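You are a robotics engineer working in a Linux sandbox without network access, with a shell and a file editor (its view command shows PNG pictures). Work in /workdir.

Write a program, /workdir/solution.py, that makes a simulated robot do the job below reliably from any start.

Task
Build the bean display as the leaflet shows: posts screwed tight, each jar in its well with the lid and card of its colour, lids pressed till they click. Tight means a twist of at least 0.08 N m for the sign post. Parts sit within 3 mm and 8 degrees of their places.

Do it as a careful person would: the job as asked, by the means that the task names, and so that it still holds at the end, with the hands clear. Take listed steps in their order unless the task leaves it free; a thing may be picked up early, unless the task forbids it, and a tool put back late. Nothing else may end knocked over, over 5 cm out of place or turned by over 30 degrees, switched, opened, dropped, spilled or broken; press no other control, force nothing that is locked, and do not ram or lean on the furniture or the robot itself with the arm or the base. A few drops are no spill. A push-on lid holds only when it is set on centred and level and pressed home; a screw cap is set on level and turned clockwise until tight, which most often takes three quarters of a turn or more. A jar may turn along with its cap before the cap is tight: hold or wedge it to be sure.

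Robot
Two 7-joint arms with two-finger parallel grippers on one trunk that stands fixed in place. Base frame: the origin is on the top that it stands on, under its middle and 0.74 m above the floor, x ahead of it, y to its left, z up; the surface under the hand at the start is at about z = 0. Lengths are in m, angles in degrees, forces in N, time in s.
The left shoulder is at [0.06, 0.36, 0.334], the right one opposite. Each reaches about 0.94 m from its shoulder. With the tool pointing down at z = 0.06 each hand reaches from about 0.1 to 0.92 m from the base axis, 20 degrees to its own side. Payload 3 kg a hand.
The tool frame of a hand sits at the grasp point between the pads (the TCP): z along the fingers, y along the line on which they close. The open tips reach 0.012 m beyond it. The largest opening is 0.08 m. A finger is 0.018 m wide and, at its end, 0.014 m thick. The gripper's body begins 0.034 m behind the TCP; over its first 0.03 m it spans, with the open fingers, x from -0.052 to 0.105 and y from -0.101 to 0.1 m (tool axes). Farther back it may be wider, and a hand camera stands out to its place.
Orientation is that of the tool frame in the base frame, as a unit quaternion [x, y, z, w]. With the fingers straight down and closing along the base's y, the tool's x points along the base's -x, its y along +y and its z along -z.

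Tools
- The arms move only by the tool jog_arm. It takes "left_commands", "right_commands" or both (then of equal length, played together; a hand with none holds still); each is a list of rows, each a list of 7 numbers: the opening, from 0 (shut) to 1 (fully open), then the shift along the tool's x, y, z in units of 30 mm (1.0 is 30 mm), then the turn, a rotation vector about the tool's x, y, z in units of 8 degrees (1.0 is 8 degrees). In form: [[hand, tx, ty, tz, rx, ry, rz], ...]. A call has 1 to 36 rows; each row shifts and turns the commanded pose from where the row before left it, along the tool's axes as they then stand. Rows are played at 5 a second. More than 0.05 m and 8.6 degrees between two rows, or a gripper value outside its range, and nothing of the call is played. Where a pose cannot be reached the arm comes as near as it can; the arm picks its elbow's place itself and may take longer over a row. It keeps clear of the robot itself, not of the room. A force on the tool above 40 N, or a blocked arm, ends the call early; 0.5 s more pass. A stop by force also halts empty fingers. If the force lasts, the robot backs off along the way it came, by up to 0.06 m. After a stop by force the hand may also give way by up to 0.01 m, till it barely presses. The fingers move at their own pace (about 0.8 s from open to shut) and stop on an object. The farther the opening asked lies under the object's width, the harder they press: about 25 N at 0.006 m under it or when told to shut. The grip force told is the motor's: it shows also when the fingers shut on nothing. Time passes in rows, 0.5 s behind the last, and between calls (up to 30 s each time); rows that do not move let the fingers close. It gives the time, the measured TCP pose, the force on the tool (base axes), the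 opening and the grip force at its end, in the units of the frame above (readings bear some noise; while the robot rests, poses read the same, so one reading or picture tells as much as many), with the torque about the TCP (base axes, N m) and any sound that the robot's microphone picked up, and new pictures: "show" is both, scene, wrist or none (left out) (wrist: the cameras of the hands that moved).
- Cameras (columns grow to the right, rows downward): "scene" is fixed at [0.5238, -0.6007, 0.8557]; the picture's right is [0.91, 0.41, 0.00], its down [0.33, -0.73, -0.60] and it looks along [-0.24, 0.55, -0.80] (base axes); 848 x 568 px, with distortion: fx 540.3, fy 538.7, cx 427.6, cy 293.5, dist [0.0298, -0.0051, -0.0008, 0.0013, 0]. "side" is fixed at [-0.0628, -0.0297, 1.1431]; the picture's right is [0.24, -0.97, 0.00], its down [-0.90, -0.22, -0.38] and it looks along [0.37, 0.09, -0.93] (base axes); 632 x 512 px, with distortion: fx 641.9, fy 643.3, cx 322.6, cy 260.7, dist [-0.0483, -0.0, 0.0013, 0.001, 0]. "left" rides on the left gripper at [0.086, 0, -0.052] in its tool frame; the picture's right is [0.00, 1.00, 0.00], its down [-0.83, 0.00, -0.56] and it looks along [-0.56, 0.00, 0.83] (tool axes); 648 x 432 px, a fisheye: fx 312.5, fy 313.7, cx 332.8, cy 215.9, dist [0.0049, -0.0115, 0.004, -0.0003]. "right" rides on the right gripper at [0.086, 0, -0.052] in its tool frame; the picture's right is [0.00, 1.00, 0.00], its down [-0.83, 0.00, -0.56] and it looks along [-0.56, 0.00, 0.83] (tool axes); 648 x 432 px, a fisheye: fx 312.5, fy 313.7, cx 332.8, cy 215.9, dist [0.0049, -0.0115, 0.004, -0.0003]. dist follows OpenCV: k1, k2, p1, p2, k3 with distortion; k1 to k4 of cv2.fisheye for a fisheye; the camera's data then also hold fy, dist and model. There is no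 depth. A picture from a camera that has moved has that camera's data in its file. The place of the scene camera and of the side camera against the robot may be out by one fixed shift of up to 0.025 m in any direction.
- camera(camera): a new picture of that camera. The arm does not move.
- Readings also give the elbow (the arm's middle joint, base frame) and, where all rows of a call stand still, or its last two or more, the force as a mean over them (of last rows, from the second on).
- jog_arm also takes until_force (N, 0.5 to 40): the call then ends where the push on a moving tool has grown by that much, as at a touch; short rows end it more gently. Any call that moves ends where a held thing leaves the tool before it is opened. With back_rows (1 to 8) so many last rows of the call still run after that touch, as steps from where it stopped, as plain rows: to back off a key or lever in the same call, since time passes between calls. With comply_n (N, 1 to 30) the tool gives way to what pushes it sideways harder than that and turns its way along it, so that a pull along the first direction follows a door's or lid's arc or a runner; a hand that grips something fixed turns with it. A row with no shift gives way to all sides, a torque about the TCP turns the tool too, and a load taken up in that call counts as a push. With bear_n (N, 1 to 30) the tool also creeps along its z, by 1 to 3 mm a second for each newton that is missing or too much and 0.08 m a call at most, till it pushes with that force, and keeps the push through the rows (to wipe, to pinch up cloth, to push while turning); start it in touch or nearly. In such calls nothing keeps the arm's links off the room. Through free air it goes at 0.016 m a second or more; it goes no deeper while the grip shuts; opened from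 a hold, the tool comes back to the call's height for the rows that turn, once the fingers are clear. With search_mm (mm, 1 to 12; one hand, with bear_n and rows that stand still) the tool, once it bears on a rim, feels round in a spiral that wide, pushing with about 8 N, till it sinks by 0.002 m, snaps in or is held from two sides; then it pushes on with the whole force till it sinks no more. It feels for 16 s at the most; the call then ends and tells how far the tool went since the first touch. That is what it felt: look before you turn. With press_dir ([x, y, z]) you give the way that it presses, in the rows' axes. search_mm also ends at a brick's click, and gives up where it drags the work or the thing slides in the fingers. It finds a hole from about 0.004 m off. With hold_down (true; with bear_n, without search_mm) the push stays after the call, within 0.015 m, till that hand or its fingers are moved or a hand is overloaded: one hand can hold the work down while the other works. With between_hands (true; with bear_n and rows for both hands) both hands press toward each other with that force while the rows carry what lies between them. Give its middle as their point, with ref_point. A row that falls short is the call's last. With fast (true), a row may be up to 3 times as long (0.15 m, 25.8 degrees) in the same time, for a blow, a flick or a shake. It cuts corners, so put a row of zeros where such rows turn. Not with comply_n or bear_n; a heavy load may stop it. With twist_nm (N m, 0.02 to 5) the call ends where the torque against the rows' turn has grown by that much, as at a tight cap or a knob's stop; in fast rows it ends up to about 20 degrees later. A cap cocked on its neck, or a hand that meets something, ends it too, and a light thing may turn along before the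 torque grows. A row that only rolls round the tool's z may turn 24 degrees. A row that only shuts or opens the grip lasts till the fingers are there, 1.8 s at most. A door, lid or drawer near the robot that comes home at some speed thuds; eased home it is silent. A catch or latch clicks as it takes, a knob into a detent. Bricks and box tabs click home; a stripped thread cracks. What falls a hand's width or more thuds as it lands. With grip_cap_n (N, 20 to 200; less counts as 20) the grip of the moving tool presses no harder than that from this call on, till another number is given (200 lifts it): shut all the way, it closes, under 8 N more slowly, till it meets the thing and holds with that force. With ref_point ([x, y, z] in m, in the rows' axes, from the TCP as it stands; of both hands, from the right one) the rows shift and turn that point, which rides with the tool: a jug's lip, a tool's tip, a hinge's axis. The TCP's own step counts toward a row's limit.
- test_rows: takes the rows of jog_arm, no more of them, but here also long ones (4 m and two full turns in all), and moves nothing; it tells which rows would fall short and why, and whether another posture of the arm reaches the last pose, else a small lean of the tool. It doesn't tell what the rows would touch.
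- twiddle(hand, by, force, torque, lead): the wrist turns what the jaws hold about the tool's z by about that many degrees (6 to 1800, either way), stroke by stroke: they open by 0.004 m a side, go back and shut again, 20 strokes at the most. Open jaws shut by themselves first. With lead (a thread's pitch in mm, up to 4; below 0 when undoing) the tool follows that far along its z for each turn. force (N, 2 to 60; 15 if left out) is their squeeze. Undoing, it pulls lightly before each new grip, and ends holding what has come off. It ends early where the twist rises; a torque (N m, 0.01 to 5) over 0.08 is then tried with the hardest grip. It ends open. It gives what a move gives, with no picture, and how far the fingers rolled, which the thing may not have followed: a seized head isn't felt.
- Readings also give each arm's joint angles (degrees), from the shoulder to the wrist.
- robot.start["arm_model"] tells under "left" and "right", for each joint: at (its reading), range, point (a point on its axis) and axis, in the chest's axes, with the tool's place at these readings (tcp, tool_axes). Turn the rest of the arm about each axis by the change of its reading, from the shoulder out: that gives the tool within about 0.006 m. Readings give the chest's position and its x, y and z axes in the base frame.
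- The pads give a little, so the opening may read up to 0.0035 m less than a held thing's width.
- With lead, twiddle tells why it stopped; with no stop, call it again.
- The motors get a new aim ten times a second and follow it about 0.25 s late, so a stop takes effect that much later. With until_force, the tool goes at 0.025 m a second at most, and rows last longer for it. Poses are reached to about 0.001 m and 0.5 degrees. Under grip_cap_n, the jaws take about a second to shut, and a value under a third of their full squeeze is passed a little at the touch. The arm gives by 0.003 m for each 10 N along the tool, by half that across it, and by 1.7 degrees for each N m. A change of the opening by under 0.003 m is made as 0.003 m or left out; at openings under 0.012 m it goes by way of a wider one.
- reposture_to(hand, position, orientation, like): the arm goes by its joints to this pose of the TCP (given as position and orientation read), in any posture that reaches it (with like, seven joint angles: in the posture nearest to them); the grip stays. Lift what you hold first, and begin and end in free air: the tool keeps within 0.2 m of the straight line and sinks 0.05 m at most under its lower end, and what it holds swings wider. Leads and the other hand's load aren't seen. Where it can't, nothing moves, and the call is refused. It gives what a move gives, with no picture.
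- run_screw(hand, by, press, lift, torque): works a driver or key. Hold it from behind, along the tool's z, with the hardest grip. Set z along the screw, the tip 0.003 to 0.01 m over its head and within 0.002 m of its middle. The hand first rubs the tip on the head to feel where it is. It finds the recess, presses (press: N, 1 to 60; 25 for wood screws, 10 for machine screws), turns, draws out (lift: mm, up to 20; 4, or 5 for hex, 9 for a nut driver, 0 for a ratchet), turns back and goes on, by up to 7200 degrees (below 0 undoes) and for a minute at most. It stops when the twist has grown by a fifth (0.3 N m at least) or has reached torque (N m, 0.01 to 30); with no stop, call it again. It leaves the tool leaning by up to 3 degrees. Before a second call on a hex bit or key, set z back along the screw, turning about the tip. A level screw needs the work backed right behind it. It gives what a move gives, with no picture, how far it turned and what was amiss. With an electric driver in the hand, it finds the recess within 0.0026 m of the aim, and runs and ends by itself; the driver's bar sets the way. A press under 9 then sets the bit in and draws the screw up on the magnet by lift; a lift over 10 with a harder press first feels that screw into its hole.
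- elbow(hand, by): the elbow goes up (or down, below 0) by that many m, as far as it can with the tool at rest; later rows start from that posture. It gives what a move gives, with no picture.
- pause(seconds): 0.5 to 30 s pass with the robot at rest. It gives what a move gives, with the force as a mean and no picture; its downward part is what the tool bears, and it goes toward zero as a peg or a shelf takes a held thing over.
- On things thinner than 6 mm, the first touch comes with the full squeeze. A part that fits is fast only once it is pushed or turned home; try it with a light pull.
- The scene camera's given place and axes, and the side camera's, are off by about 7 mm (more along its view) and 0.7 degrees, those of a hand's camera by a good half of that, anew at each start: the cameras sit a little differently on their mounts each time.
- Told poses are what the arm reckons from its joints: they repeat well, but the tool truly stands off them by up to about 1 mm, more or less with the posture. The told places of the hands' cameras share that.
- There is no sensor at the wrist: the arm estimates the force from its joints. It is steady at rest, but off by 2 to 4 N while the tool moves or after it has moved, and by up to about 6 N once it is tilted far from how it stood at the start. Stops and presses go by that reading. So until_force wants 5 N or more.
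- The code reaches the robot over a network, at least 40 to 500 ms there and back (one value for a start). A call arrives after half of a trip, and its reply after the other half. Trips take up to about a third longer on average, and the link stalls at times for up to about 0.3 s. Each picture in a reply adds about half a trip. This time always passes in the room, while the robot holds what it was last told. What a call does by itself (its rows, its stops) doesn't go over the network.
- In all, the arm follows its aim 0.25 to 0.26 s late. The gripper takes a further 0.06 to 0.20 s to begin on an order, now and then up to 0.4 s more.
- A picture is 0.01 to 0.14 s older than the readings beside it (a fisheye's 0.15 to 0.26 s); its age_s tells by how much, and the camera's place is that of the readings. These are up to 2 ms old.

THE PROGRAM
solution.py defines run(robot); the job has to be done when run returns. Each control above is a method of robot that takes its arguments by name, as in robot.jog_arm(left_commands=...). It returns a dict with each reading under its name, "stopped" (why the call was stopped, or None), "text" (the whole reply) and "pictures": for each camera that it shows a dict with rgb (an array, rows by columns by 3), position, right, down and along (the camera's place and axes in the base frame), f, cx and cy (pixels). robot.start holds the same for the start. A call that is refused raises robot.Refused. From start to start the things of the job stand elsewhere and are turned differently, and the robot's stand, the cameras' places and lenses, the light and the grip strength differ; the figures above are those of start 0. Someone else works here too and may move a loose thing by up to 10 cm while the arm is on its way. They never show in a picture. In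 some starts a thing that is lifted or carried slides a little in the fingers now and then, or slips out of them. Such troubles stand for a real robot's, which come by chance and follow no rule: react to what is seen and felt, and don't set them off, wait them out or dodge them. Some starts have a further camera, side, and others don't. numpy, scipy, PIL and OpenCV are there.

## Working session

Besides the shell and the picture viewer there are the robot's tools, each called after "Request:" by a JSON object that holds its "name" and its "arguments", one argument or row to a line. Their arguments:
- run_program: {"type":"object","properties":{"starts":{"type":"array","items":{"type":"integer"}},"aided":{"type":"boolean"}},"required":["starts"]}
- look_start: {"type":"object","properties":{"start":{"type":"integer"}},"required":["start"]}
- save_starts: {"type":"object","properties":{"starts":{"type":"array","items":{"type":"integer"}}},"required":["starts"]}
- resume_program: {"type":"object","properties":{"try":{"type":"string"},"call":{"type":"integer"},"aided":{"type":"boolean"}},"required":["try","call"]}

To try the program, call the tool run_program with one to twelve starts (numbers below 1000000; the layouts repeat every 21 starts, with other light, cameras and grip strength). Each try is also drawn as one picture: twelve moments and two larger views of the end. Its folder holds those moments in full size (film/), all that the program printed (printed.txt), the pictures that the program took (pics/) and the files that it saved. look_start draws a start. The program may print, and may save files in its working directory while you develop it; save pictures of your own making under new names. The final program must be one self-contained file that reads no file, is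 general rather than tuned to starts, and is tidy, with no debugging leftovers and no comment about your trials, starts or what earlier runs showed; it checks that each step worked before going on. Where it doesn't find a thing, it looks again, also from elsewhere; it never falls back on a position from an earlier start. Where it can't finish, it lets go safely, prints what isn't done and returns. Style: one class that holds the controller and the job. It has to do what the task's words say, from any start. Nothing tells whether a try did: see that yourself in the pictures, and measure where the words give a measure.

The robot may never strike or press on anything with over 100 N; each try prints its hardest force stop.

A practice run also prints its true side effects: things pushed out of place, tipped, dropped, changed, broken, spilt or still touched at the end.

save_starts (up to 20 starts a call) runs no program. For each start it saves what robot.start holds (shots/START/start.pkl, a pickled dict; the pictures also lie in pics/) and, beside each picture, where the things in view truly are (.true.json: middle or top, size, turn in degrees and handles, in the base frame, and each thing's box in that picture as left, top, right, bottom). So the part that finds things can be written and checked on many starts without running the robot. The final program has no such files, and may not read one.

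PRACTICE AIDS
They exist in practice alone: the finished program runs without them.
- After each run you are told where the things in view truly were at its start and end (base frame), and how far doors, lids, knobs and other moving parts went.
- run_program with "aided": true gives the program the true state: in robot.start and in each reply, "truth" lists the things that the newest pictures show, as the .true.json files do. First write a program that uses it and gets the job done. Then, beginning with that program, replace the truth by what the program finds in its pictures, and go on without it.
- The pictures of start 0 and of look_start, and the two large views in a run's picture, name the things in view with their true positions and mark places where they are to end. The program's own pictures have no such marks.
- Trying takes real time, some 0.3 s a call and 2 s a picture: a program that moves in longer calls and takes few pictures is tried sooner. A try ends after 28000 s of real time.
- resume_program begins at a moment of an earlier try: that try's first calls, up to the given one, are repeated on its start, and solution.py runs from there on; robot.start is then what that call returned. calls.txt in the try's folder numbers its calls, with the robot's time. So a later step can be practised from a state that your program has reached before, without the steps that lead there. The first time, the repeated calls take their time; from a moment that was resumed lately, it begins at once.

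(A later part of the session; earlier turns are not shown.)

Request:
{"name": "run_program", "arguments": {
  "starts": [24,32,36,39,38,41,25,26,27,28,29,30],
  "aided": true
}}

```text
start 24: the program ran to its end; ended at 822 s after 469 calls; force stops 0; side effects: none; picture: runs/027_start24/film.png
truly, at the start (base frame, m): house blend jar middle [0.389, 0.049, 0.031], turned -150.0 degrees; house blend card middle [0.289, -0.499, 0.028], turned -96.0 degrees; highland coffee jar middle [0.178, 0.257, 0.031], turned 179.0 degrees; highland coffee card middle [0.297, -0.42, 0.028], turned -96.0 degrees; filter coffee jar middle [0.032, 0.211, 0.031], turned 51.0 degrees; filter coffee card middle [0.344, -0.505, 0.028], turned -96.0 degrees; valley coffee jar middle [0.008, 0.099, 0.031], turned 118.0 degrees; valley coffee card middle [0.352, -0.425, 0.028], turned -96.0 degrees; brass finial middle [0.094, -0.082, 0.013], turned -1.0 degrees; brass finial middle [0.281, 0.349, 0.013], turned -133.0 degrees; header sign middle [0.314, -0.123, 0.023], turned -91.0 degrees; jar lid middle [0.199, -0.506, 0.008], turned -163.0 degrees; jar lid middle [0.379, -0.038, 0.008], turned -160.0 degrees; jar lid middle [0.195, -0.382, 0.008], turned -24.0 degrees; jar lid middle [0.376, -0.329, 0.008], turned 12.0 degrees; sign post middle [0.262, 0.187, 0.09], turned -84.0 degrees
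truly, at the end (base frame, m): house blend jar middle [0.389, 0.049, 0.031], turned -150.0 degrees; house blend card middle [0.289, -0.499, 0.028], turned -96.0 degrees; highland coffee jar middle [0.178, 0.257, 0.031], turned 179.0 degrees; highland coffee card middle [0.297, -0.42, 0.028], turned -96.0 degrees; filter coffee jar middle [0.032, 0.211, 0.031], turned 51.0 degrees; filter coffee card middle [0.344, -0.505, 0.028], turned -96.0 degrees; valley coffee jar middle [0.008, 0.099, 0.031], turned 118.0 degrees; valley coffee card middle [0.352, -0.425, 0.028], turned -96.0 degrees; brass finial middle [0.094, -0.082, 0.013], turned -1.0 degrees; brass finial middle [0.281, 0.349, 0.013], turned -133.0 degrees; header sign middle [0.314, -0.123, 0.023], turned -91.0 degrees; jar lid middle [0.199, -0.506, 0.008], turned -163.0 degrees; jar lid middle [0.379, -0.038, 0.008], turned -160.0 degrees; jar lid middle [0.502, -0.419, 0.008], turned -54.0 degrees; jar lid middle [0.376, -0.329, 0.008], turned 12.0 degrees; sign post middle [0.268, 0.026, 0.1], turned -93.0 degrees
RuntimeError: a post could be neither seated nor put back
37 pics; 469 calls; cpu 32 clock 822.4

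start 32: the program ran to its end; ended at 842 s after 327 calls; force stops 0; side effects: none; picture: runs/027_start32/film.png
truly, at the start (base frame, m): house blend jar middle [0.284, 0.401, 0.031], turned -98.0 degrees; house blend card middle [0.277, -0.24, 0.028], turned -97.0 degrees; highland coffee jar middle [0.207, 0.406, 0.031], turned -177.0 degrees; highland coffee card middle [0.286, -0.161, 0.028], turned -97.0 degrees; filter coffee jar middle [0.086, 0.145, 0.031], turned 151.0 degrees; filter coffee card middle [0.333, -0.246, 0.028], turned -97.0 degrees; valley coffee jar middle [0.268, 0.524, 0.031], turned -14.0 degrees; valley coffee card middle [0.342, -0.167, 0.028], turned -97.0 degrees; brass finial middle [0.403, 0.22, 0.013], turned -116.0 degrees; brass finial middle [0.151, 0.226, 0.013], turned 157.0 degrees; header sign middle [0.348, 0.112, 0.023], turned -89.0 degrees; jar lid middle [0.436, -0.317, 0.008], turned 51.0 degrees; jar lid middle [0.404, 0.077, 0.008], turned -84.0 degrees; jar lid middle [0.141, -0.132, 0.008], turned -142.0 degrees; jar lid middle [0.406, -0.019, 0.008], turned 96.0 degrees; sign post middle [0.385, 0.461, 0.09], turned -77.0 degrees
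truly, at the end (base frame, m): house blend jar middle [0.262, 0.255, 0.045], turned 144.0 degrees; house blend card middle [0.277, -0.24, 0.028], turned -97.0 degrees; highland coffee jar middle [0.262, 0.173, 0.045], turned 167.0 degrees; highland coffee card middle [0.286, -0.161, 0.028], turned -97.0 degrees; filter coffee jar middle [0.26, 0.088, 0.045], turned 135.0 degrees; filter coffee card middle [0.333, -0.246, 0.028], turned -97.0 degrees; valley coffee jar middle [0.258, 0.003, 0.045], turned 166.0 degrees; valley coffee card middle [0.342, -0.167, 0.028], turned -97.0 degrees; brass finial middle [0.403, 0.22, 0.013], turned -116.0 degrees; brass finial middle [0.524, -0.212, 0.013], turned 142.0 degrees; header sign middle [0.348, 0.112, 0.023], turned -89.0 degrees; jar lid middle [0.436, -0.317, 0.008], turned 51.0 degrees; jar lid middle [0.404, 0.077, 0.008], turned -84.0 degrees; jar lid middle [0.141, -0.132, 0.008], turned -142.0 degrees; jar lid middle [0.406, -0.019, 0.008], turned 96.0 degrees; sign post middle [0.302, 0.294, 0.1], turned -118.0 degrees
RuntimeError: a jar was lost
68 pics; 327 calls; cpu 73 clock 841.9

start 36: the program ran to its end; ended at 1257 s after 465 calls; force stops 0; side effects: none; picture: runs/027_start36/film.png
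truly, at the start (base frame, m): house blend jar middle [0.072, 0.206, 0.031], turned 126.0 degrees; house blend card middle [0.315, -0.193, 0.028], turned -93.0 degrees; highland coffee jar middle [0.198, 0.549, 0.031], turned -61.0 degrees; highland coffee card middle [0.32, -0.113, 0.028], turned -93.0 degrees; filter coffee jar middle [0.311, 0.567, 0.031], turned -155.0 degrees; filter coffee card middle [0.371, -0.195, 0.028], turned -93.0 degrees; valley coffee jar middle [0.291, 0.432, 0.031], turned 19.0 degrees; valley coffee card middle [0.375, -0.116, 0.028], turned -93.0 degrees; brass finial middle [0.525, 0.46, 0.013], turned -102.0 degrees; brass finial middle [0.476, 0.083, 0.013], turned -21.0 degrees; header sign middle [0.349, 0.128, 0.023], turned -92.0 degrees; jar lid middle [0.164, -0.163, 0.008], turned -153.0 degrees; jar lid middle [0.462, 0.21, 0.008], turned 119.0 degrees; jar lid middle [0.25, -0.235, 0.008], turned 7.0 degrees; jar lid middle [0.452, -0.108, 0.008], turned -111.0 degrees; sign post middle [0.421, 0.406, 0.09], turned -58.0 degrees
truly, at the end (base frame, m): house blend jar middle [0.259, 0.258, 0.045], turned 96.0 degrees; house blend card middle [0.207, 0.257, 0.037], turned 90.0 degrees; highland coffee jar middle [0.258, 0.174, 0.045], turned 178.0 degrees; highland coffee card middle [0.208, 0.172, 0.037], turned -90.0 degrees; filter coffee jar middle [0.258, 0.088, 0.045], turned 130.0 degrees; filter coffee card middle [0.207, 0.088, 0.037], turned -90.0 degrees; valley coffee jar middle [0.259, 0.005, 0.045], turned -157.0 degrees; valley coffee card middle [0.207, 0.006, 0.037], turned -90.0 degrees; brass finial middle [0.298, 0.296, 0.181], turned -131.0 degrees; brass finial middle [0.298, -0.034, 0.181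], turned 39.0 degrees; header sign middle [0.299, 0.131, 0.146], turned -90.0 degrees; jar lid middle [0.259, 0.258, 0.074], turned 42.0 degrees; jar lid middle [0.258, 0.174, 0.074], turned 134.0 degrees; jar lid middle [0.258, 0.088, 0.074], turned 51.0 degrees; jar lid middle [0.259, 0.005, 0.074], turned -111.0 degrees; sign post middle [0.298, -0.034, 0.1], turned -116.0 degrees
81 pics; 465 calls; cpu 92 clock 1257.2

start 39: the program ran to its end; ended at 1331 s after 522 calls; force stops 0; side effects: none; picture: runs/027_start39/film.png
truly, at the start (base frame, m): house blend jar middle [0.14, 0.176, 0.031], turned -15.0 degrees; house blend card middle [0.328, -0.454, 0.028], turned -92.0 degrees; highland coffee jar middle [0.493, 0.327, 0.031], turned 127.0 degrees; highland coffee card middle [0.33, -0.374, 0.028], turned -92.0 degrees; filter coffee jar middle [0.451, 0.116, 0.031], turned -112.0 degrees; filter coffee card middle [0.384, -0.455, 0.028], turned -92.0 degrees; valley coffee jar middle [0.242, 0.32, 0.031], turned -136.0 degrees; valley coffee card middle [0.386, -0.375, 0.028], turned -92.0 degrees; brass finial middle [0.402, -0.168, 0.013], turned -47.0 degrees; brass finial middle [0.514, 0.182, 0.013], turned 161.0 degrees; header sign middle [0.358, -0.07, 0.023], turned -90.0 degrees; jar lid middle [0.468, -0.492, 0.008], turned 121.0 degrees; jar lid middle [0.459, -0.086, 0.008], turned 61.0 degrees; jar lid middle [0.094, -0.081, 0.008], turned 164.0 degrees; jar lid middle [0.415, -0.234, 0.008], turned 84.0 degrees; sign post middle [0.277, 0.234, 0.09], turned -56.0 degrees
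truly, at the end (base frame, m): house blend jar middle [0.259, 0.055, 0.045], turned -1.0 degrees; house blend card middle [0.209, 0.054, 0.037], turned 91.0 degrees; highland coffee jar middle [0.26, -0.029, 0.045], turned 98.0 degrees; highland coffee card middle [0.209, -0.03, 0.037], turned 91.0 degrees; filter coffee jar middle [0.26, -0.113, 0.045], turned -141.0 degrees; filter coffee card middle [0.21, -0.113, 0.037], turned 91.0 degrees; valley coffee jar middle [0.262, -0.198, 0.045], turned -91.0 degrees; valley coffee card middle [0.211, -0.198, 0.037], turned -89.0 degrees; brass finial middle [0.303, -0.215, 0.178], turned 18.0 degrees; brass finial middle [0.299, 0.095, 0.181], turned 150.0 degrees; header sign middle [0.301, -0.071, 0.146], turned -90.0 degrees; jar lid middle [0.259, 0.055, 0.074], turned -62.0 degrees; jar lid middle [0.26, -0.029, 0.074], turned 47.0 degrees; jar lid middle [0.26, -0.113, 0.074], turned -136.0 degrees; jar lid middle [0.262, -0.198, 0.074], turned -65.0 degrees; sign post middle [0.302, -0.236, 0.1], turned 20.0 degrees
RuntimeError: a finial was lost
94 pics; 522 calls; cpu 87 clock 1331.2

start 38: the program ran to its end; ended at 1130 s after 450 calls; force stops 1, the hardest at 40 N; side effects: none; picture: runs/027_start38/film.png
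truly, at the start (base frame, m): house blend jar middle [0.286, 0.271, 0.031], turned 128.0 degrees; house blend card middle [0.261, -0.351, 0.028], turned -88.0 degrees; highland coffee jar middle [0.542, 0.294, 0.031], turned 151.0 degrees; highland coffee card middle [0.259, -0.271, 0.028], turned -88.0 degrees; filter coffee jar middle [0.131, 0.071, 0.031], turned -125.0 degrees; filter coffee card middle [0.317, -0.35, 0.028], turned -88.0 degrees; valley coffee jar middle [0.195, 0.23, 0.031], turned 57.0 degrees; valley coffee card middle [0.315, -0.27, 0.028], turned -88.0 degrees; brass finial middle [0.447, 0.065, 0.013], turned -65.0 degrees; brass finial middle [0.274, 0.424, 0.013], turned 25.0 degrees; header sign middle [0.367, -0.01, 0.023], turned -86.0 degrees; jar lid middle [0.457, -0.378, 0.008], turned 6.0 degrees; jar lid middle [0.441, 0.155, 0.008], turned 93.0 degrees; jar lid middle [0.166, -0.264, 0.008], turned 33.0 degrees; jar lid middle [0.448, -0.216, 0.008], turned 2.0 degrees; sign post middle [0.412, 0.321, 0.09], turned -87.0 degrees
truly, at the end (base frame, m): house blend jar middle [0.258, 0.105, 0.045], turned -112.0 degrees; house blend card middle [0.206, 0.106, 0.037], turned 90.0 degrees; highland coffee jar middle [0.259, 0.022, 0.045], turned 123.0 degrees; highland coffee card middle [0.207, 0.021, 0.037], turned -90.0 degrees; filter coffee jar middle [0.258, -0.061, 0.045], turned -169.0 degrees; filter coffee card middle [0.207, -0.062, 0.037], turned -90.0 degrees; valley coffee jar middle [0.259, -0.146, 0.045], turned -123.0 degrees; valley coffee card middle [0.207, -0.145, 0.037], turned 90.0 degrees; brass finial middle [0.297, 0.145, 0.181], turned -20.0 degrees; brass finial middle [0.298, -0.185, 0.181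], turned 145.0 degrees; header sign middle [0.298, -0.02, 0.146], turned -90.0 degrees; jar lid middle [0.258, 0.105, 0.074], turned 70.0 degrees; jar lid middle [0.259, 0.022, 0.074], turned 94.0 degrees; jar lid middle [0.258, -0.061, 0.074], turned 124.0 degrees; jar lid middle [0.259, -0.146, 0.074], turned -147.0 degrees; sign post middle [0.297, 0.145, 0.1], turned -84.0 degrees
76 pics; 450 calls; cpu 76 clock 1130.0

start 41: the program ran to its end; ended at 1427 s after 608 calls; force stops 0; side effects: none; picture: runs/027_start41/film.png
truly, at the start (base frame, m): house blend jar middle [0.113, 0.159, 0.031], turned 83.0 degrees; house blend card middle [0.25, -0.345, 0.028], turned -96.0 degrees; highland coffee jar middle [0.306, 0.513, 0.031], turned -30.0 degrees; highland coffee card middle [0.258, -0.265, 0.028], turned -96.0 degrees; filter coffee jar middle [0.183, 0.292, 0.031], turned -20.0 degrees; filter coffee card middle [0.306, -0.35, 0.028], turned -96.0 degrees; valley coffee jar middle [0.263, 0.42, 0.031], turned 37.0 degrees; valley coffee card middle [0.314, -0.271, 0.028], turned -96.0 degrees; brass finial middle [0.405, 0.183, 0.013], turned -33.0 degrees; brass finial middle [0.427, -0.077, 0.013], turned -3.0 degrees; header sign middle [0.358, 0.03, 0.023], turned -90.0 degrees; jar lid middle [0.035, -0.202, 0.008], turned 139.0 degrees; jar lid middle [0.433, 0.089, 0.008], turned -132.0 degrees; jar lid middle [0.564, -0.309, 0.008], turned 176.0 degrees; jar lid middle [0.397, -0.234, 0.008], turned 130.0 degrees; sign post middle [0.377, 0.334, 0.09], turned -111.0 degrees
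truly, at the end (base frame, m): house blend jar middle [0.257, 0.157, 0.045], turned 125.0 degrees; house blend card middle [0.208, 0.155, 0.037], turned 90.0 degrees; highland coffee jar middle [0.259, 0.071, 0.045], turned -105.0 degrees; highland coffee card middle [0.208, 0.073, 0.037], turned 90.0 degrees; filter coffee jar middle [0.259, -0.013, 0.045], turned 84.0 degrees; filter coffee card middle [0.207, -0.013, 0.037], turned 90.0 degrees; valley coffee jar middle [0.259, -0.097, 0.045], turned 158.0 degrees; valley coffee card middle [0.207, -0.096, 0.037], turned 90.0 degrees; brass finial middle [0.298, -0.135, 0.181], turned 27.0 degrees; brass finial middle [0.422, -0.015, 0.01], turned 9.0 degrees; header sign middle [0.299, 0.029, 0.146], turned -90.0 degrees; jar lid middle [0.257, 0.157, 0.074], turned 4.0 degrees; jar lid middle [0.259, 0.071, 0.074], turned -153.0 degrees; jar lid middle [0.259, -0.013, 0.074], turned -140.0 degrees; jar lid middle [0.259, -0.097, 0.074], turned -13.0 degrees; sign post middle [0.298, -0.135, 0.1], turned 38.0 degrees
RuntimeError: no way was found to seat each finial
119 pics; 608 calls; cpu 153 clock 1427.1

start 25: the program ran to its end; ended at 1390 s after 627 calls; force stops 1, the hardest at 40 N; side effects: none; picture: runs/027_start25/film.png
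truly, at the start (base frame, m): house blend jar middle [0.388, 0.266, 0.031], turned -125.0 degrees; house blend card middle [0.279, -0.522, 0.028], turned -90.0 degrees; highland coffee jar middle [0.106, 0.063, 0.031], turned 131.0 degrees; highland coffee card middle [0.278, -0.442, 0.028], turned -90.0 degrees; filter coffee jar middle [0.071, 0.203, 0.031], turned 0.0 degrees; filter coffee card middle [0.335, -0.521, 0.028], turned -90.0 degrees; valley coffee jar middle [0.229, 0.081, 0.031], turned 61.0 degrees; valley coffee card middle [0.334, -0.441, 0.028], turned -90.0 degrees; brass finial middle [0.398, -0.398, 0.013], turned 176.0 degrees; brass finial middle [0.468, -0.003, 0.013], turned 31.0 degrees; header sign middle [0.358, -0.178, 0.023], turned -89.0 degrees; jar lid middle [0.127, -0.576, 0.008], turned -1.0 degrees; jar lid middle [0.458, -0.159, 0.008], turned -16.0 degrees; jar lid middle [0.462, -0.499, 0.008], turned 139.0 degrees; jar lid middle [0.438, -0.247, 0.008], turned -120.0 degrees; sign post middle [0.366, 0.115, 0.09], turned -74.0 degrees
truly, at the end (base frame, m): house blend jar middle [0.259, -0.045, 0.045], turned 176.0 degrees; house blend card middle [0.279, -0.522, 0.028], turned -89.0 degrees; highland coffee jar middle [0.258, -0.128, 0.045], turned 175.0 degrees; highland coffee card middle [0.278, -0.442, 0.028], turned -89.0 degrees; filter coffee jar middle [0.259, -0.213, 0.045], turned 104.0 degrees; filter coffee card middle [0.209, -0.211, 0.043], turned 90.0 degrees; valley coffee jar middle [0.26, -0.298, 0.045], turned -180.0 degrees; valley coffee card middle [0.334, -0.441, 0.028], turned -89.0 degrees; brass finial middle [0.398, -0.398, 0.013], turned 176.0 degrees; brass finial middle [0.468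, -0.003, 0.013], turned 31.0 degrees; header sign middle [0.358, -0.178, 0.023], turned -89.0 degrees; jar lid middle [0.259, -0.045, 0.074], turned -103.0 degrees; jar lid middle [0.258, -0.128, 0.074], turned -33.0 degrees; jar lid middle [0.259, -0.213, 0.074], turned -162.0 degrees; jar lid middle [0.26, -0.298, 0.074], turned 42.0 degrees; sign post middle [0.299, -0.006, 0.1], turned -87.0 degrees
RuntimeError: no way was found to seat each card
93 pics; 627 calls; cpu 106 clock 1389.6

start 26: the program ran to its end; ended at 2289 s after 1396 calls; force stops 0; side effects: none; picture: runs/027_start26/film.png
truly, at the start (base frame, m): house blend jar middle [0.113, 0.106, 0.031], turned 15.0 degrees; house blend card middle [0.328, -0.49, 0.028], turned -91.0 degrees; highland coffee jar middle [0.238, 0.091, 0.031], turned 140.0 degrees; highland coffee card middle [0.329, -0.41, 0.028], turned -91.0 degrees; filter coffee jar middle [0.421, -0.105, 0.031], turned 0.0 degrees; filter coffee card middle [0.384, -0.491, 0.028], turned -91.0 degrees; valley coffee jar middle [0.267, 0.244, 0.031], turned 79.0 degrees; valley coffee card middle [0.385, -0.411, 0.028], turned -91.0 degrees; brass finial middle [0.461, 0.111, 0.013], turned 179.0 degrees; brass finial middle [0.093, -0.103, 0.013], turned -45.0 degrees; header sign middle [0.354, -0.161, 0.023], turned -91.0 degrees; jar lid middle [0.274, -0.603, 0.008], turned -99.0 degrees; jar lid middle [0.445, -0.003, 0.008], turned 51.0 degrees; jar lid middle [0.112, -0.225, 0.008], turned -66.0 degrees; jar lid middle [0.451, -0.282, 0.008], turned -21.0 degrees; sign post middle [0.398, 0.145, 0.09], turned -90.0 degrees
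truly, at the end (base frame, m): house blend jar middle [0.258, -0.045, 0.045], turned 33.0 degrees; house blend card middle [0.208, -0.044, 0.037], turned -90.0 degrees; highland coffee jar middle [0.258, -0.128, 0.045], turned 124.0 degrees; highland coffee card middle [0.208, -0.129, 0.037], turned -90.0 degrees; filter coffee jar middle [0.258, -0.211, 0.045], turned -30.0 degrees; filter coffee card middle [0.207, -0.211, 0.037], turned 90.0 degrees; valley coffee jar middle [0.259, -0.296, 0.045], turned -174.0 degrees; valley coffee card middle [0.386, -0.416, 0.028], turned -91.0 degrees; brass finial middle [0.461, 0.111, 0.013], turned 179.0 degrees; brass finial middle [0.093, -0.103, 0.013], turned -45.0 degrees; header sign middle [0.354, -0.161, 0.023], turned -91.0 degrees; jar lid middle [0.258, -0.045, 0.074], turned 160.0 degrees; jar lid middle [0.258, -0.128, 0.074], turned 66.0 degrees; jar lid middle [0.258, -0.211, 0.074], turned -53.0 degrees; jar lid middle [0.259, -0.296, 0.074], turned -6.0 degrees; sign post middle [0.298, -0.335, 0.1], turned -114.0 degrees
RuntimeError: no way was found to seat each card
82 pics; 1000 calls; cpu 100 clock 2288.8

start 27: the program ran to its end; ended at 2375 s after 1441 calls; force stops 0; side effects: none; picture: runs/027_start27/film.png
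truly, at the start (base frame, m): house blend jar middle [0.254, 0.079, 0.031], turned 146.0 degrees; house blend card middle [0.292, -0.501, 0.028], turned -95.0 degrees; highland coffee jar middle [0.126, -0.207, 0.031], turned 125.0 degrees; highland coffee card middle [0.298, -0.421, 0.028], turned -95.0 degrees; filter coffee jar middle [0.195, 0.198, 0.031], turned -64.0 degrees; filter coffee card middle [0.347, -0.505, 0.028], turned -95.0 degrees; valley coffee jar middle [0.343, 0.288, 0.031], turned 114.0 degrees; valley coffee card middle [0.354, -0.426, 0.028], turned -95.0 degrees; brass finial middle [0.147, 0.029, 0.013], turned 19.0 degrees; brass finial middle [0.505, 0.136, 0.013], turned 107.0 degrees; header sign middle [0.355, -0.147, 0.023], turned -90.0 degrees; jar lid middle [0.142, -0.461, 0.008], turned -2.0 degrees; jar lid middle [0.419, -0.103, 0.008], turned -177.0 degrees; jar lid middle [0.439, -0.349, 0.008], turned 164.0 degrees; jar lid middle [0.424, -0.528, 0.008], turned 18.0 degrees; sign post middle [0.375, 0.194, 0.09], turned -87.0 degrees
truly, at the end (base frame, m): house blend jar middle [0.258, -0.044, 0.045], turned 161.0 degrees; house blend card middle [0.208, -0.044, 0.037], turned -90.0 degrees; highland coffee jar middle [0.259, -0.129, 0.045], turned 124.0 degrees; highland coffee card middle [0.209, -0.129, 0.037], turned 90.0 degrees; filter coffee jar middle [0.26, -0.213, 0.045], turned -28.0 degrees; filter coffee card middle [0.208, -0.212, 0.037], turned 90.0 degrees; valley coffee jar middle [0.259, -0.297, 0.045], turned -142.0 degrees; valley coffee card middle [0.352, -0.425, 0.028], turned -93.0 degrees; brass finial middle [0.147, 0.029, 0.013], turned 19.0 degrees; brass finial middle [0.505, 0.136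, 0.013], turned 107.0 degrees; header sign middle [0.355, -0.147, 0.023], turned -90.0 degrees; jar lid middle [0.258, -0.044, 0.074], turned -152.0 degrees; jar lid middle [0.259, -0.129, 0.074], turned 153.0 degrees; jar lid middle [0.26, -0.213, 0.074], turned -151.0 degrees; jar lid middle [0.259, -0.297, 0.074], turned 94.0 degrees; sign post middle [0.3, -0.335, 0.1], turned -146.0 degrees
RuntimeError: no way was found to seat each card
89 pics; 1045 calls; cpu 94 clock 2374.9

start 28: the program ran to its end; ended at 1789 s after 1404 calls; force stops 0; side effects: none; picture: runs/027_start28/film.png
truly, at the start (base frame, m): house blend jar middle [0.074, -0.194, 0.031], turned -64.0 degrees; house blend card middle [0.382, -0.509, 0.028], turned -105.0 degrees; highland coffee jar middle [0.441, -0.029, 0.031], turned -132.0 degrees; highland coffee card middle [0.403, -0.432, 0.028], turned -105.0 degrees; filter coffee jar middle [0.532, 0.134, 0.031], turned 27.0 degrees; filter coffee card middle [0.436, -0.524, 0.028], turned -105.0 degrees; valley coffee jar middle [0.267, 0.105, 0.031], turned -41.0 degrees; valley coffee card middle [0.457, -0.447, 0.028], turned -105.0 degrees; brass finial middle [0.481, -0.163, 0.013], turned -165.0 degrees; brass finial middle [0.1, 0.234, 0.013], turned -75.0 degrees; header sign middle [0.357, -0.169, 0.023], turned -87.0 degrees; jar lid middle [0.169, -0.508, 0.008], turned 16.0 degrees; jar lid middle [0.418, -0.185, 0.008], turned -96.0 degrees; jar lid middle [0.265, -0.419, 0.008], turned -125.0 degrees; jar lid middle [0.464, -0.316, 0.008], turned 163.0 degrees; sign post middle [0.403, 0.123, 0.09], turned -85.0 degrees
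truly, at the end (base frame, m): house blend jar middle [0.253, -0.041, 0.045], turned -48.0 degrees; house blend card middle [0.202, -0.043, 0.037], turned -89.0 degrees; highland coffee jar middle [0.255, -0.125, 0.045], turned -163.0 degrees; highland coffee card middle [0.205, -0.126, 0.037], turned -89.0 degrees; filter coffee jar middle [0.259, -0.21, 0.045], turned -16.0 degrees; filter coffee card middle [0.207, -0.21, 0.037], turned 91.0 degrees; valley coffee jar middle [0.261, -0.293, 0.045], turned 125.0 degrees; valley coffee card middle [0.455, -0.453, 0.028], turned -105.0 degrees; brass finial middle [0.481, -0.163, 0.013], turned -165.0 degrees; brass finial middle [0.1, 0.234, 0.013], turned -75.0 degrees; header sign middle [0.357, -0.169, 0.023], turned -87.0 degrees; jar lid middle [0.253, -0.041, 0.074], turned -120.0 degrees; jar lid middle [0.255, -0.125, 0.074], turned -128.0 degrees; jar lid middle [0.259, -0.21, 0.074], turned -33.0 degrees; jar lid middle [0.261, -0.293, 0.074], turned -61.0 degrees; sign post middle [0.292, -0.001, 0.1], turned -108.0 degrees
RuntimeError: no way was found to seat each card
80 pics; 1008 calls; cpu 96 clock 1788.9

start 29: the program ran to its end; ended at 1055 s after 434 calls; force stops 0; side effects: none; picture: runs/027_start29/film.png
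truly, at the start (base frame, m): house blend jar middle [0.046, 0.209, 0.031], turned 25.0 degrees; house blend card middle [0.352, -0.399, 0.028], turned -85.0 degrees; highland coffee jar middle [0.135, 0.191, 0.031], turned -71.0 degrees; highland coffee card middle [0.345, -0.319, 0.028], turned -85.0 degrees; filter coffee jar middle [0.117, 0.103, 0.031], turned 2.0 degrees; filter coffee card middle [0.408, -0.394, 0.028], turned -85.0 degrees; valley coffee jar middle [0.324, 0.259, 0.031], turned -88.0 degrees; valley coffee card middle [0.401, -0.314, 0.028], turned -85.0 degrees; brass finial middle [0.441, -0.1, 0.013], turned -27.0 degrees; brass finial middle [0.428, 0.126, 0.013], turned -66.0 degrees; header sign middle [0.354, 0.003, 0.023], turned -91.0 degrees; jar lid middle [0.25, -0.426, 0.008], turned 152.0 degrees; jar lid middle [0.446, 0.045, 0.008], turned -146.0 degrees; jar lid middle [0.216, -0.311, 0.008], turned -19.0 degrees; jar lid middle [0.447, -0.167, 0.008], turned -154.0 degrees; sign post middle [0.428, 0.269, 0.09], turned -73.0 degrees
truly, at the end (base frame, m): house blend jar middle [0.259, 0.106, 0.045], turned -49.0 degrees; house blend card middle [0.208, 0.106, 0.037], turned 90.0 degrees; highland coffee jar middle [0.258, 0.022, 0.045], turned -85.0 degrees; highland coffee card middle [0.209, 0.022, 0.037], turned -90.0 degrees; filter coffee jar middle [0.259, -0.061, 0.045], turned 15.0 degrees; filter coffee card middle [0.208, -0.061, 0.037], turned -90.0 degrees; valley coffee jar middle [0.26, -0.147, 0.045], turned -147.0 degrees; valley coffee card middle [0.208, -0.145, 0.037], turned -90.0 degrees; brass finial middle [0.299, 0.144, 0.181], turned 33.0 degrees; brass finial middle [0.299, -0.185, 0.181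], turned -125.0 degrees; header sign middle [0.298, -0.021, 0.146], turned -90.0 degrees; jar lid middle [0.259, 0.106, 0.074], turned 32.0 degrees; jar lid middle [0.258, 0.022, 0.074], turned -129.0 degrees; jar lid middle [0.259, -0.061, 0.074], turned 12.0 degrees; jar lid middle [0.26, -0.147, 0.074], turned 41.0 degrees; sign post middle [0.299, -0.185, 0.1], turned -132.0 degrees
74 pics; 434 calls; cpu 73 clock 1054.6

start 30: the program ran to its end; ended at 1746 s after 558 calls; force stops 0; side effects: none; picture: runs/027_start30/film.png
truly, at the start (base frame, m): house blend jar middle [0.219, 0.355, 0.031], turned -33.0 degrees; house blend card middle [0.272, -0.392, 0.028], turned -92.0 degrees; highland coffee jar middle [0.011, 0.098, 0.031], turned 72.0 degrees; highland coffee card middle [0.275, -0.312, 0.028], turned -92.0 degrees; filter coffee jar middle [0.341, 0.332, 0.031], turned 79.0 degrees; filter coffee card middle [0.328, -0.393, 0.028], turned -92.0 degrees; valley coffee jar middle [0.171, 0.253, 0.031], turned -70.0 degrees; valley coffee card middle [0.331, -0.313, 0.028], turned -92.0 degrees; brass finial middle [0.425, 0.002, 0.013], turned -94.0 degrees; brass finial middle [0.089, 0.195, 0.013], turned -36.0 degrees; header sign middle [0.318, -0.002, 0.023], turned -83.0 degrees; jar lid middle [0.195, -0.502, 0.008], turned -76.0 degrees; jar lid middle [0.411, -0.187, 0.008], turned -103.0 degrees; jar lid middle [0.297, -0.514, 0.008], turned 100.0 degrees; jar lid middle [0.502, -0.334, 0.008], turned 117.0 degrees; sign post middle [0.412, 0.189, 0.09], turned -98.0 degrees
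truly, at the end (base frame, m): house blend jar middle [0.21, 0.061, 0.045], turned -95.0 degrees; house blend card middle [0.269, -0.398, 0.028], turned -89.0 degrees; highland coffee jar middle [0.209, -0.022, 0.045], turned 72.0 degrees; highland coffee card middle [0.268, -0.317, 0.028], turned -90.0 degrees; filter coffee jar middle [0.21, -0.107, 0.045], turned -71.0 degrees; filter coffee card middle [0.325, -0.398, 0.028], turned -90.0 degrees; valley coffee jar middle [0.207, -0.191, 0.045], turned 24.0 degrees; valley coffee card middle [0.324, -0.318, 0.028], turned -90.0 degrees; brass finial middle [0.425, 0.002, 0.013], turned -94.0 degrees; brass finial middle [0.089, 0.195, 0.013], turned -36.0 degrees; header sign middle [0.318, -0.002, 0.023], turned -83.0 degrees; jar lid middle [0.21, 0.061, 0.074], turned 147.0 degrees; jar lid middle [0.209, -0.022, 0.074], turned -133.0 degrees; jar lid middle [0.21, -0.107, 0.074], turned -156.0 degrees; jar lid middle [0.207, -0.191, 0.074], turned -96.0 degrees; sign post middle [0.25, 0.1, 0.1], turned -82.0 degrees
RuntimeError: no way was found to seat each card
86 pics; 558 calls; cpu 983 clock 1746.0
```

```bash
cd /workdir/runs; cut -c1-220 027_start24/log.txt | sed -n '22,110p'
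```

```text
rack [ 320.  -462.2    0. ] -5.8 0.0 0.0
-- ckpt 55 == blue lid [ 195.2 -381.9    0. ] -> [ 500.  -419.9    0. ] right pitch 52 grip [-0. -7. 17.] cost 14.9 t=98 cpu=20
      #19 confirms blue lid m0.90 c1.00 d[ 0.1 -0.   0. ] r[0. 0. 0.]
      #20 track_base base m0.88 c0.10 d[0.1 0.3 0. ] r[ 0.    0.   -0.02]
      #20 sight_load blue lid m0.97 c0.60 d[ 0.7 -0.2 -0.9] r[0.02 0.01 0.  ]
      #20 sight_load blue lid m0.97 c0.60 d[ 0.8 -0.4 -1.1] r[-0.71 -0.41  0.  ]
   [69] lower True off [ 0.4 -0.3 -0.8] F [-0.3  1.8  3.2] w 0.0514
      #21 track_base base m0.87 c0.50 d[ 0.3 -0.5  0. ] r[ 0.    0.   -0.01]
   [78] DRAG base [ 19.4 -24.8   0. ] [-1.9  3.8 -1.8]
      #22 refind_base base m0.98 c0.92 d[-0.5 -0.6  0. ] r[ 0.    0.   -0.53]
   REFIND BASE [-8.8 10.4  0. ] -2.51331689806191
-- ckpt 81 == post [261.4 187.4  18. ] -> [266.8  28.3  28. ] right pitch 0 grip [  0.   0. 136.] cost 0.8 t=165 cpu=27
      #23 confirms post m0.79 c1.00 d[0.8 0.5 0. ] r[0. 0. 0.]
      #24 track_base base m1.00 c0.32 d[ 0.2 -0.7  0. ] r[ 0.    0.   -0.07]
      #24 sight_load post m0.80 c0.83 d[ 0.2  0.4 -0.9] r[-0.26  0.09  0.  ]
      #24 sight_load post m0.81 c0.83 d[ 1.5  1.7 -1.1] r[ 0.41 -0.54 -0.  ]
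   [99] jog_arm right stopped in row 11 (right hand): FORCE [267.1  26.8 166.8] [ 0.1 -0.3  0.8]
   [99] lower True off [0.5 0.3 2.5] F [ 0.1 -0.3  0.8] w 0.0077
       {'clock': 263.7, 'fingers rolled': 980.0, 'strokes': 6}
   [102] twiddle right the twist at the wrist rose to the torque asked for [267.4  27.4 163.7] [ 1.4 -0.5 -0.8]
       {'clock': 285.9, 'fingers rolled': 85.0, 'strokes': 3}
   [103] twiddle right the twist at the wrist rose to the torque asked for [267.5  27.4 163.5] [ 0.9  1.5 -0.6]
       {'clock': 297.4, 'fingers rolled': 2.0, 'strokes': 2}
      #25 track_base base m1.00 c0.29 d[-0.3 -0.1  0. ] r[ 0.    0.   -0.01]
      #25 sits post m0.81 c0.92 d[ 1.9  2.3 -2.5] r[ 0.53 -0.27  0.  ]
-- ckpt 106 == post [267.9 127.6  18. ] -> [ 251.8 -302.1   28. ] left pitch 0 grip [  0.   0. 136.] cost 2.1 t=302 cpu=28
      #26 confirms post m0.81 c1.00 d[ 0.9 -0.   0. ] r[0. 0. 0.]
      #27 track_base base m0.97 c0.38 d[ 0.2 -0.4  0. ] r[0.   0.   0.11]
      #27 sight_load post m0.55 c0.77 d[-0.1 -0.6 -1. ] r[-0.24  0.23  0.  ]
      #27 sight_load post m0.61 c0.79 d[-0.3 -0.9 -7. ] r[-0.33  0.29 -0.  ]
   [124] jog_arm left stopped in row 7 (left hand): FORCE [ 252.4 -302.8  189.5] [-0.6 -0.1  1. ]
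   [125] jog_arm left stopped in row 4 (left hand): FORCE [ 252.3 -302.7  189.5] [-0.1 -0.6  0.5]
   [126] jog_arm left stopped in row 4 (left hand): FORCE [ 252.2 -302.6  189.5] [-0.5 -1.6 -0.1]
   [127] jog_arm left stopped in row 4 (left hand): FORCE [ 252.1 -302.9  189.4] [-0.1 -1.2  0.7]
   [128] jog_arm left stopped in row 3 (left hand): FORCE [ 252.  -302.7  189.4] [-1.1 -0.5 -0.3]
   [129] jog_arm left stopped in row 4 (left hand): FORCE [ 252.1 -302.7  189.4] [-1.3 -0.9  0.4]
   [130] jog_arm left stopped in row 3 (left hand): FORCE [ 252.2 -302.6  189.3] [-0.9 -1.9  0.3]
   [131] jog_arm left stopped in row 4 (left hand): FORCE [ 252.2 -302.9  189.3] [-0.7 -0.9  0.5]
   [132] jog_arm left stopped in row 3 (left hand): FORCE [ 252.1 -302.7  189.3] [ 0.2 -1.5  0.7]
   [133] jog_arm left stopped in row 4 (left hand): FORCE [ 252.1 -302.9  189.3] [ 0.5 -1.6  0.1]
   [134] jog_arm left stopped in row 3 (left hand): FORCE [ 252.1 -302.8  189.2] [-0.2 -0.6 -0.1]
   [135] jog_arm left stopped in row 4 (left hand): FORCE [ 252.2 -302.6  189.3] [-0.6 -1.5  0.3]
   [136] jog_arm left stopped in row 3 (left hand): FORCE [ 252.1 -302.8  189.2] [ 0.2 -1.1  1.4]
   [137] jog_arm left stopped in row 4 (left hand): FORCE [ 252.1 -302.8  189.3] [-0.1 -1.1  0.4]
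   [138] jog_arm left stopped in row 3 (left hand): FORCE [ 251.9 -302.8  189.2] [ 0.1 -2.   0.9]
   [139] jog_arm left stopped in row 4 (left hand): FORCE [ 251.9 -302.9  189.2] [ 0.1 -1.8  1.3]
   [140] jog_arm left stopped in row 3 (left hand): FORCE [ 252.  -302.9  189.2] [-1.  -1.7  1.1]
   [141] jog_arm left stopped in row 4 (left hand): FORCE [ 252.  -302.8  189.2] [-2.  -2.4  0.6]
   [142] jog_arm left stopped in row 3 (left hand): FORCE [ 252.  -302.8  189.2] [-2.4 -2.   0.6]
   [143] jog_arm left stopped in row 4 (left hand): FORCE [ 252.  -302.9  189.2] [-2.4 -2.1  0.7]
   [144] jog_arm left stopped in row 3 (left hand): FORCE [ 251.8 -302.6  189.2] [-1.4 -3.   0.3]
   [145] jog_arm left stopped in row 4 (left hand): FORCE [ 251.8 -302.7  189.2] [-1.2 -2.4  0. ]
   [146] jog_arm left stopped in row 3 (left hand): FORCE [ 251.9 -302.4  189.2] [-0.9 -2.8  0. ]
   [147] jog_arm left stopped in row 4 (left hand): FORCE [ 251.9 -302.6  189.2] [-0.7 -2.5 -0.4]
   [148] jog_arm left stopped in row 3 (left hand): FORCE [ 251.8 -302.6  189.2] [-0.2 -1.9 -0.5]
   [149] jog_arm left stopped in row 4 (left hand): FORCE [ 251.9 -302.7  189.2] [ 0.  -2.2 -0.4]
   [150] jog_arm left stopped in row 4 (left hand): FORCE [ 251.8 -302.5  189.2] [ 0.6 -2.4  0.9]
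   [151] jog_arm left stopped in row 4 (left hand): FORCE [ 251.9 -302.5  189.2] [ 0.1 -2.5  1.3]
   [152] jog_arm left stopped in row 3 (left hand): FORCE [ 251.9 -302.5  189.2] [-0.2 -2.1  1.9]
   [153] jog_arm left stopped in row 4 (left hand): FORCE [ 251.9 -302.6  189.2] [-0.2 -1.9  1.6]
   [154] jog_arm left stopped in row 3 (left hand): FORCE [ 251.8 -302.5  189.2] [ 1.2 -2.5  2. ]
   [155] jog_arm left stopped in row 4 (left hand): FORCE [ 251.9 -302.7  189.2] [ 0.7 -1.7  2.1]
   [156] jog_arm left stopped in row 4 (left hand): FORCE [ 252.  -302.6  189.2] [-0.7 -1.8  1.6]
   [157] jog_arm left stopped in row 4 (left hand): FORCE [ 252.  -302.4  189.2] [-0.9 -2.   1.8]
   [158] jog_arm left stopped in row 3 (left hand): FORCE [ 251.9 -302.6  189.2] [-0.2 -1.6  1.6]
   [159] jog_arm left stopped in row 4 (left hand): FORCE [ 252.  -302.8  189.2] [-0.4 -1.5  1.5]
   [159] lower False off [ 0.1  0.  24.7] F [-0.4 -1.5  1.5] w 0.0067
      #28 track_base base m0.82 c0.83 d[-0.8  0.1  0. ] r[ 0.    0.   -0.23]
      #28 sight_load post m0.58 c0.78 d[-2.   0.8 -0.6] r[ 0.35  0.67 -0.  ]
      #28 sight_load post m0.61 c0.80 d[-2.7  1.3 -5.1] r[ 0.55  1.04 -0.  ]
   [164] jog_arm left stopped in row 6 (left hand): FORCE [ 251.9 -302.4  191.4] [-0.1 -1.9  1.9]
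   [165] jog_arm left stopped in row 4 (left hand): FORCE [ 251.9 -302.3  191.4] [-0.3 -2.4  1.7]
   [166] jog_arm left stopped in row 4 (left hand): FORCE [ 251.8 -302.3  191.3] [ 0.  -1.6  1.2]
   [167] jog_arm left stopped in row 4 (left hand): FORCE [ 251.8 -302.1  191.3] [-0.4 -2.9 -0.3]
   [168] jog_arm left stopped in row 3 (left hand): FORCE [ 251.9 -302.1  191.3] [-1.5 -2.3  0.1]
   [169] jog_arm left stopped in row 4 (left hand): FORCE [ 251.9 -302.3  191.2] [-0.9 -1.5  0.5]
   [170] jog_arm left stopped in row 3 (left hand): FORCE [ 251.8 -302.2  191.2] [-0.7 -2.4  0.5]
   [171] jog_arm left stopped in row 5 (left hand): FORCE [ 251.8 -302.2  191.2] [-1.2 -2.7 -0.7]
   [172] jog_arm left stopped in row 4 (left hand): FORCE [ 251.7 -302.1  191. ] [-0.3 -3.5 -0.2]
   [173] jog_arm left stopped in row 4 (left hand): FORCE [ 251.7 -302.2  191. ] [ 0.1 -3.6  1.4]
   [174] jog_arm left stopped in row 3 (left hand): FORCE [ 251.6 -302.3  191. ] [ 0.9 -2.7  1. ]
   [175] jog_arm left stopped in row 4 (left hand): FORCE [ 251.6 -302.3  191. ] [ 0.2 -2.5  0.7]
   [176] jog_arm left stopped in row 3 (left hand): FORCE [ 251.6 -302.2  191. ] [-0.7 -1.7 -0.1]
   [177] jog_arm left stopped in row 4 (left hand): FORCE [ 251.6 -302.3  191. ] [-0.2 -2.2  0.3]
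   [178] jog_arm left stopped in row 4 (left hand): FORCE [ 251.8 -302.1  190.9] [-0.8 -2.6  1.1]
   [179] jog_arm left stopped in row 5 (left hand): FORCE [ 251.8 -302.1  190.9] [-1.2 -2.5  1.6]
   [180] jog_arm left stopped in row 3 (left hand): FORCE [ 251.5 -302.4  190.8] [-0.4 -2.5  1.9]
   [181] jog_arm left stopped in row 4 (left hand): FORCE [ 251.7 -302.4  190.8] [-0.3 -1.2  1.7]
   [182] jog_arm left stopped in row 4 (left hand): FORCE [ 251.7 -302.3  190.8] [ 0.8 -1.6  1.3]
```

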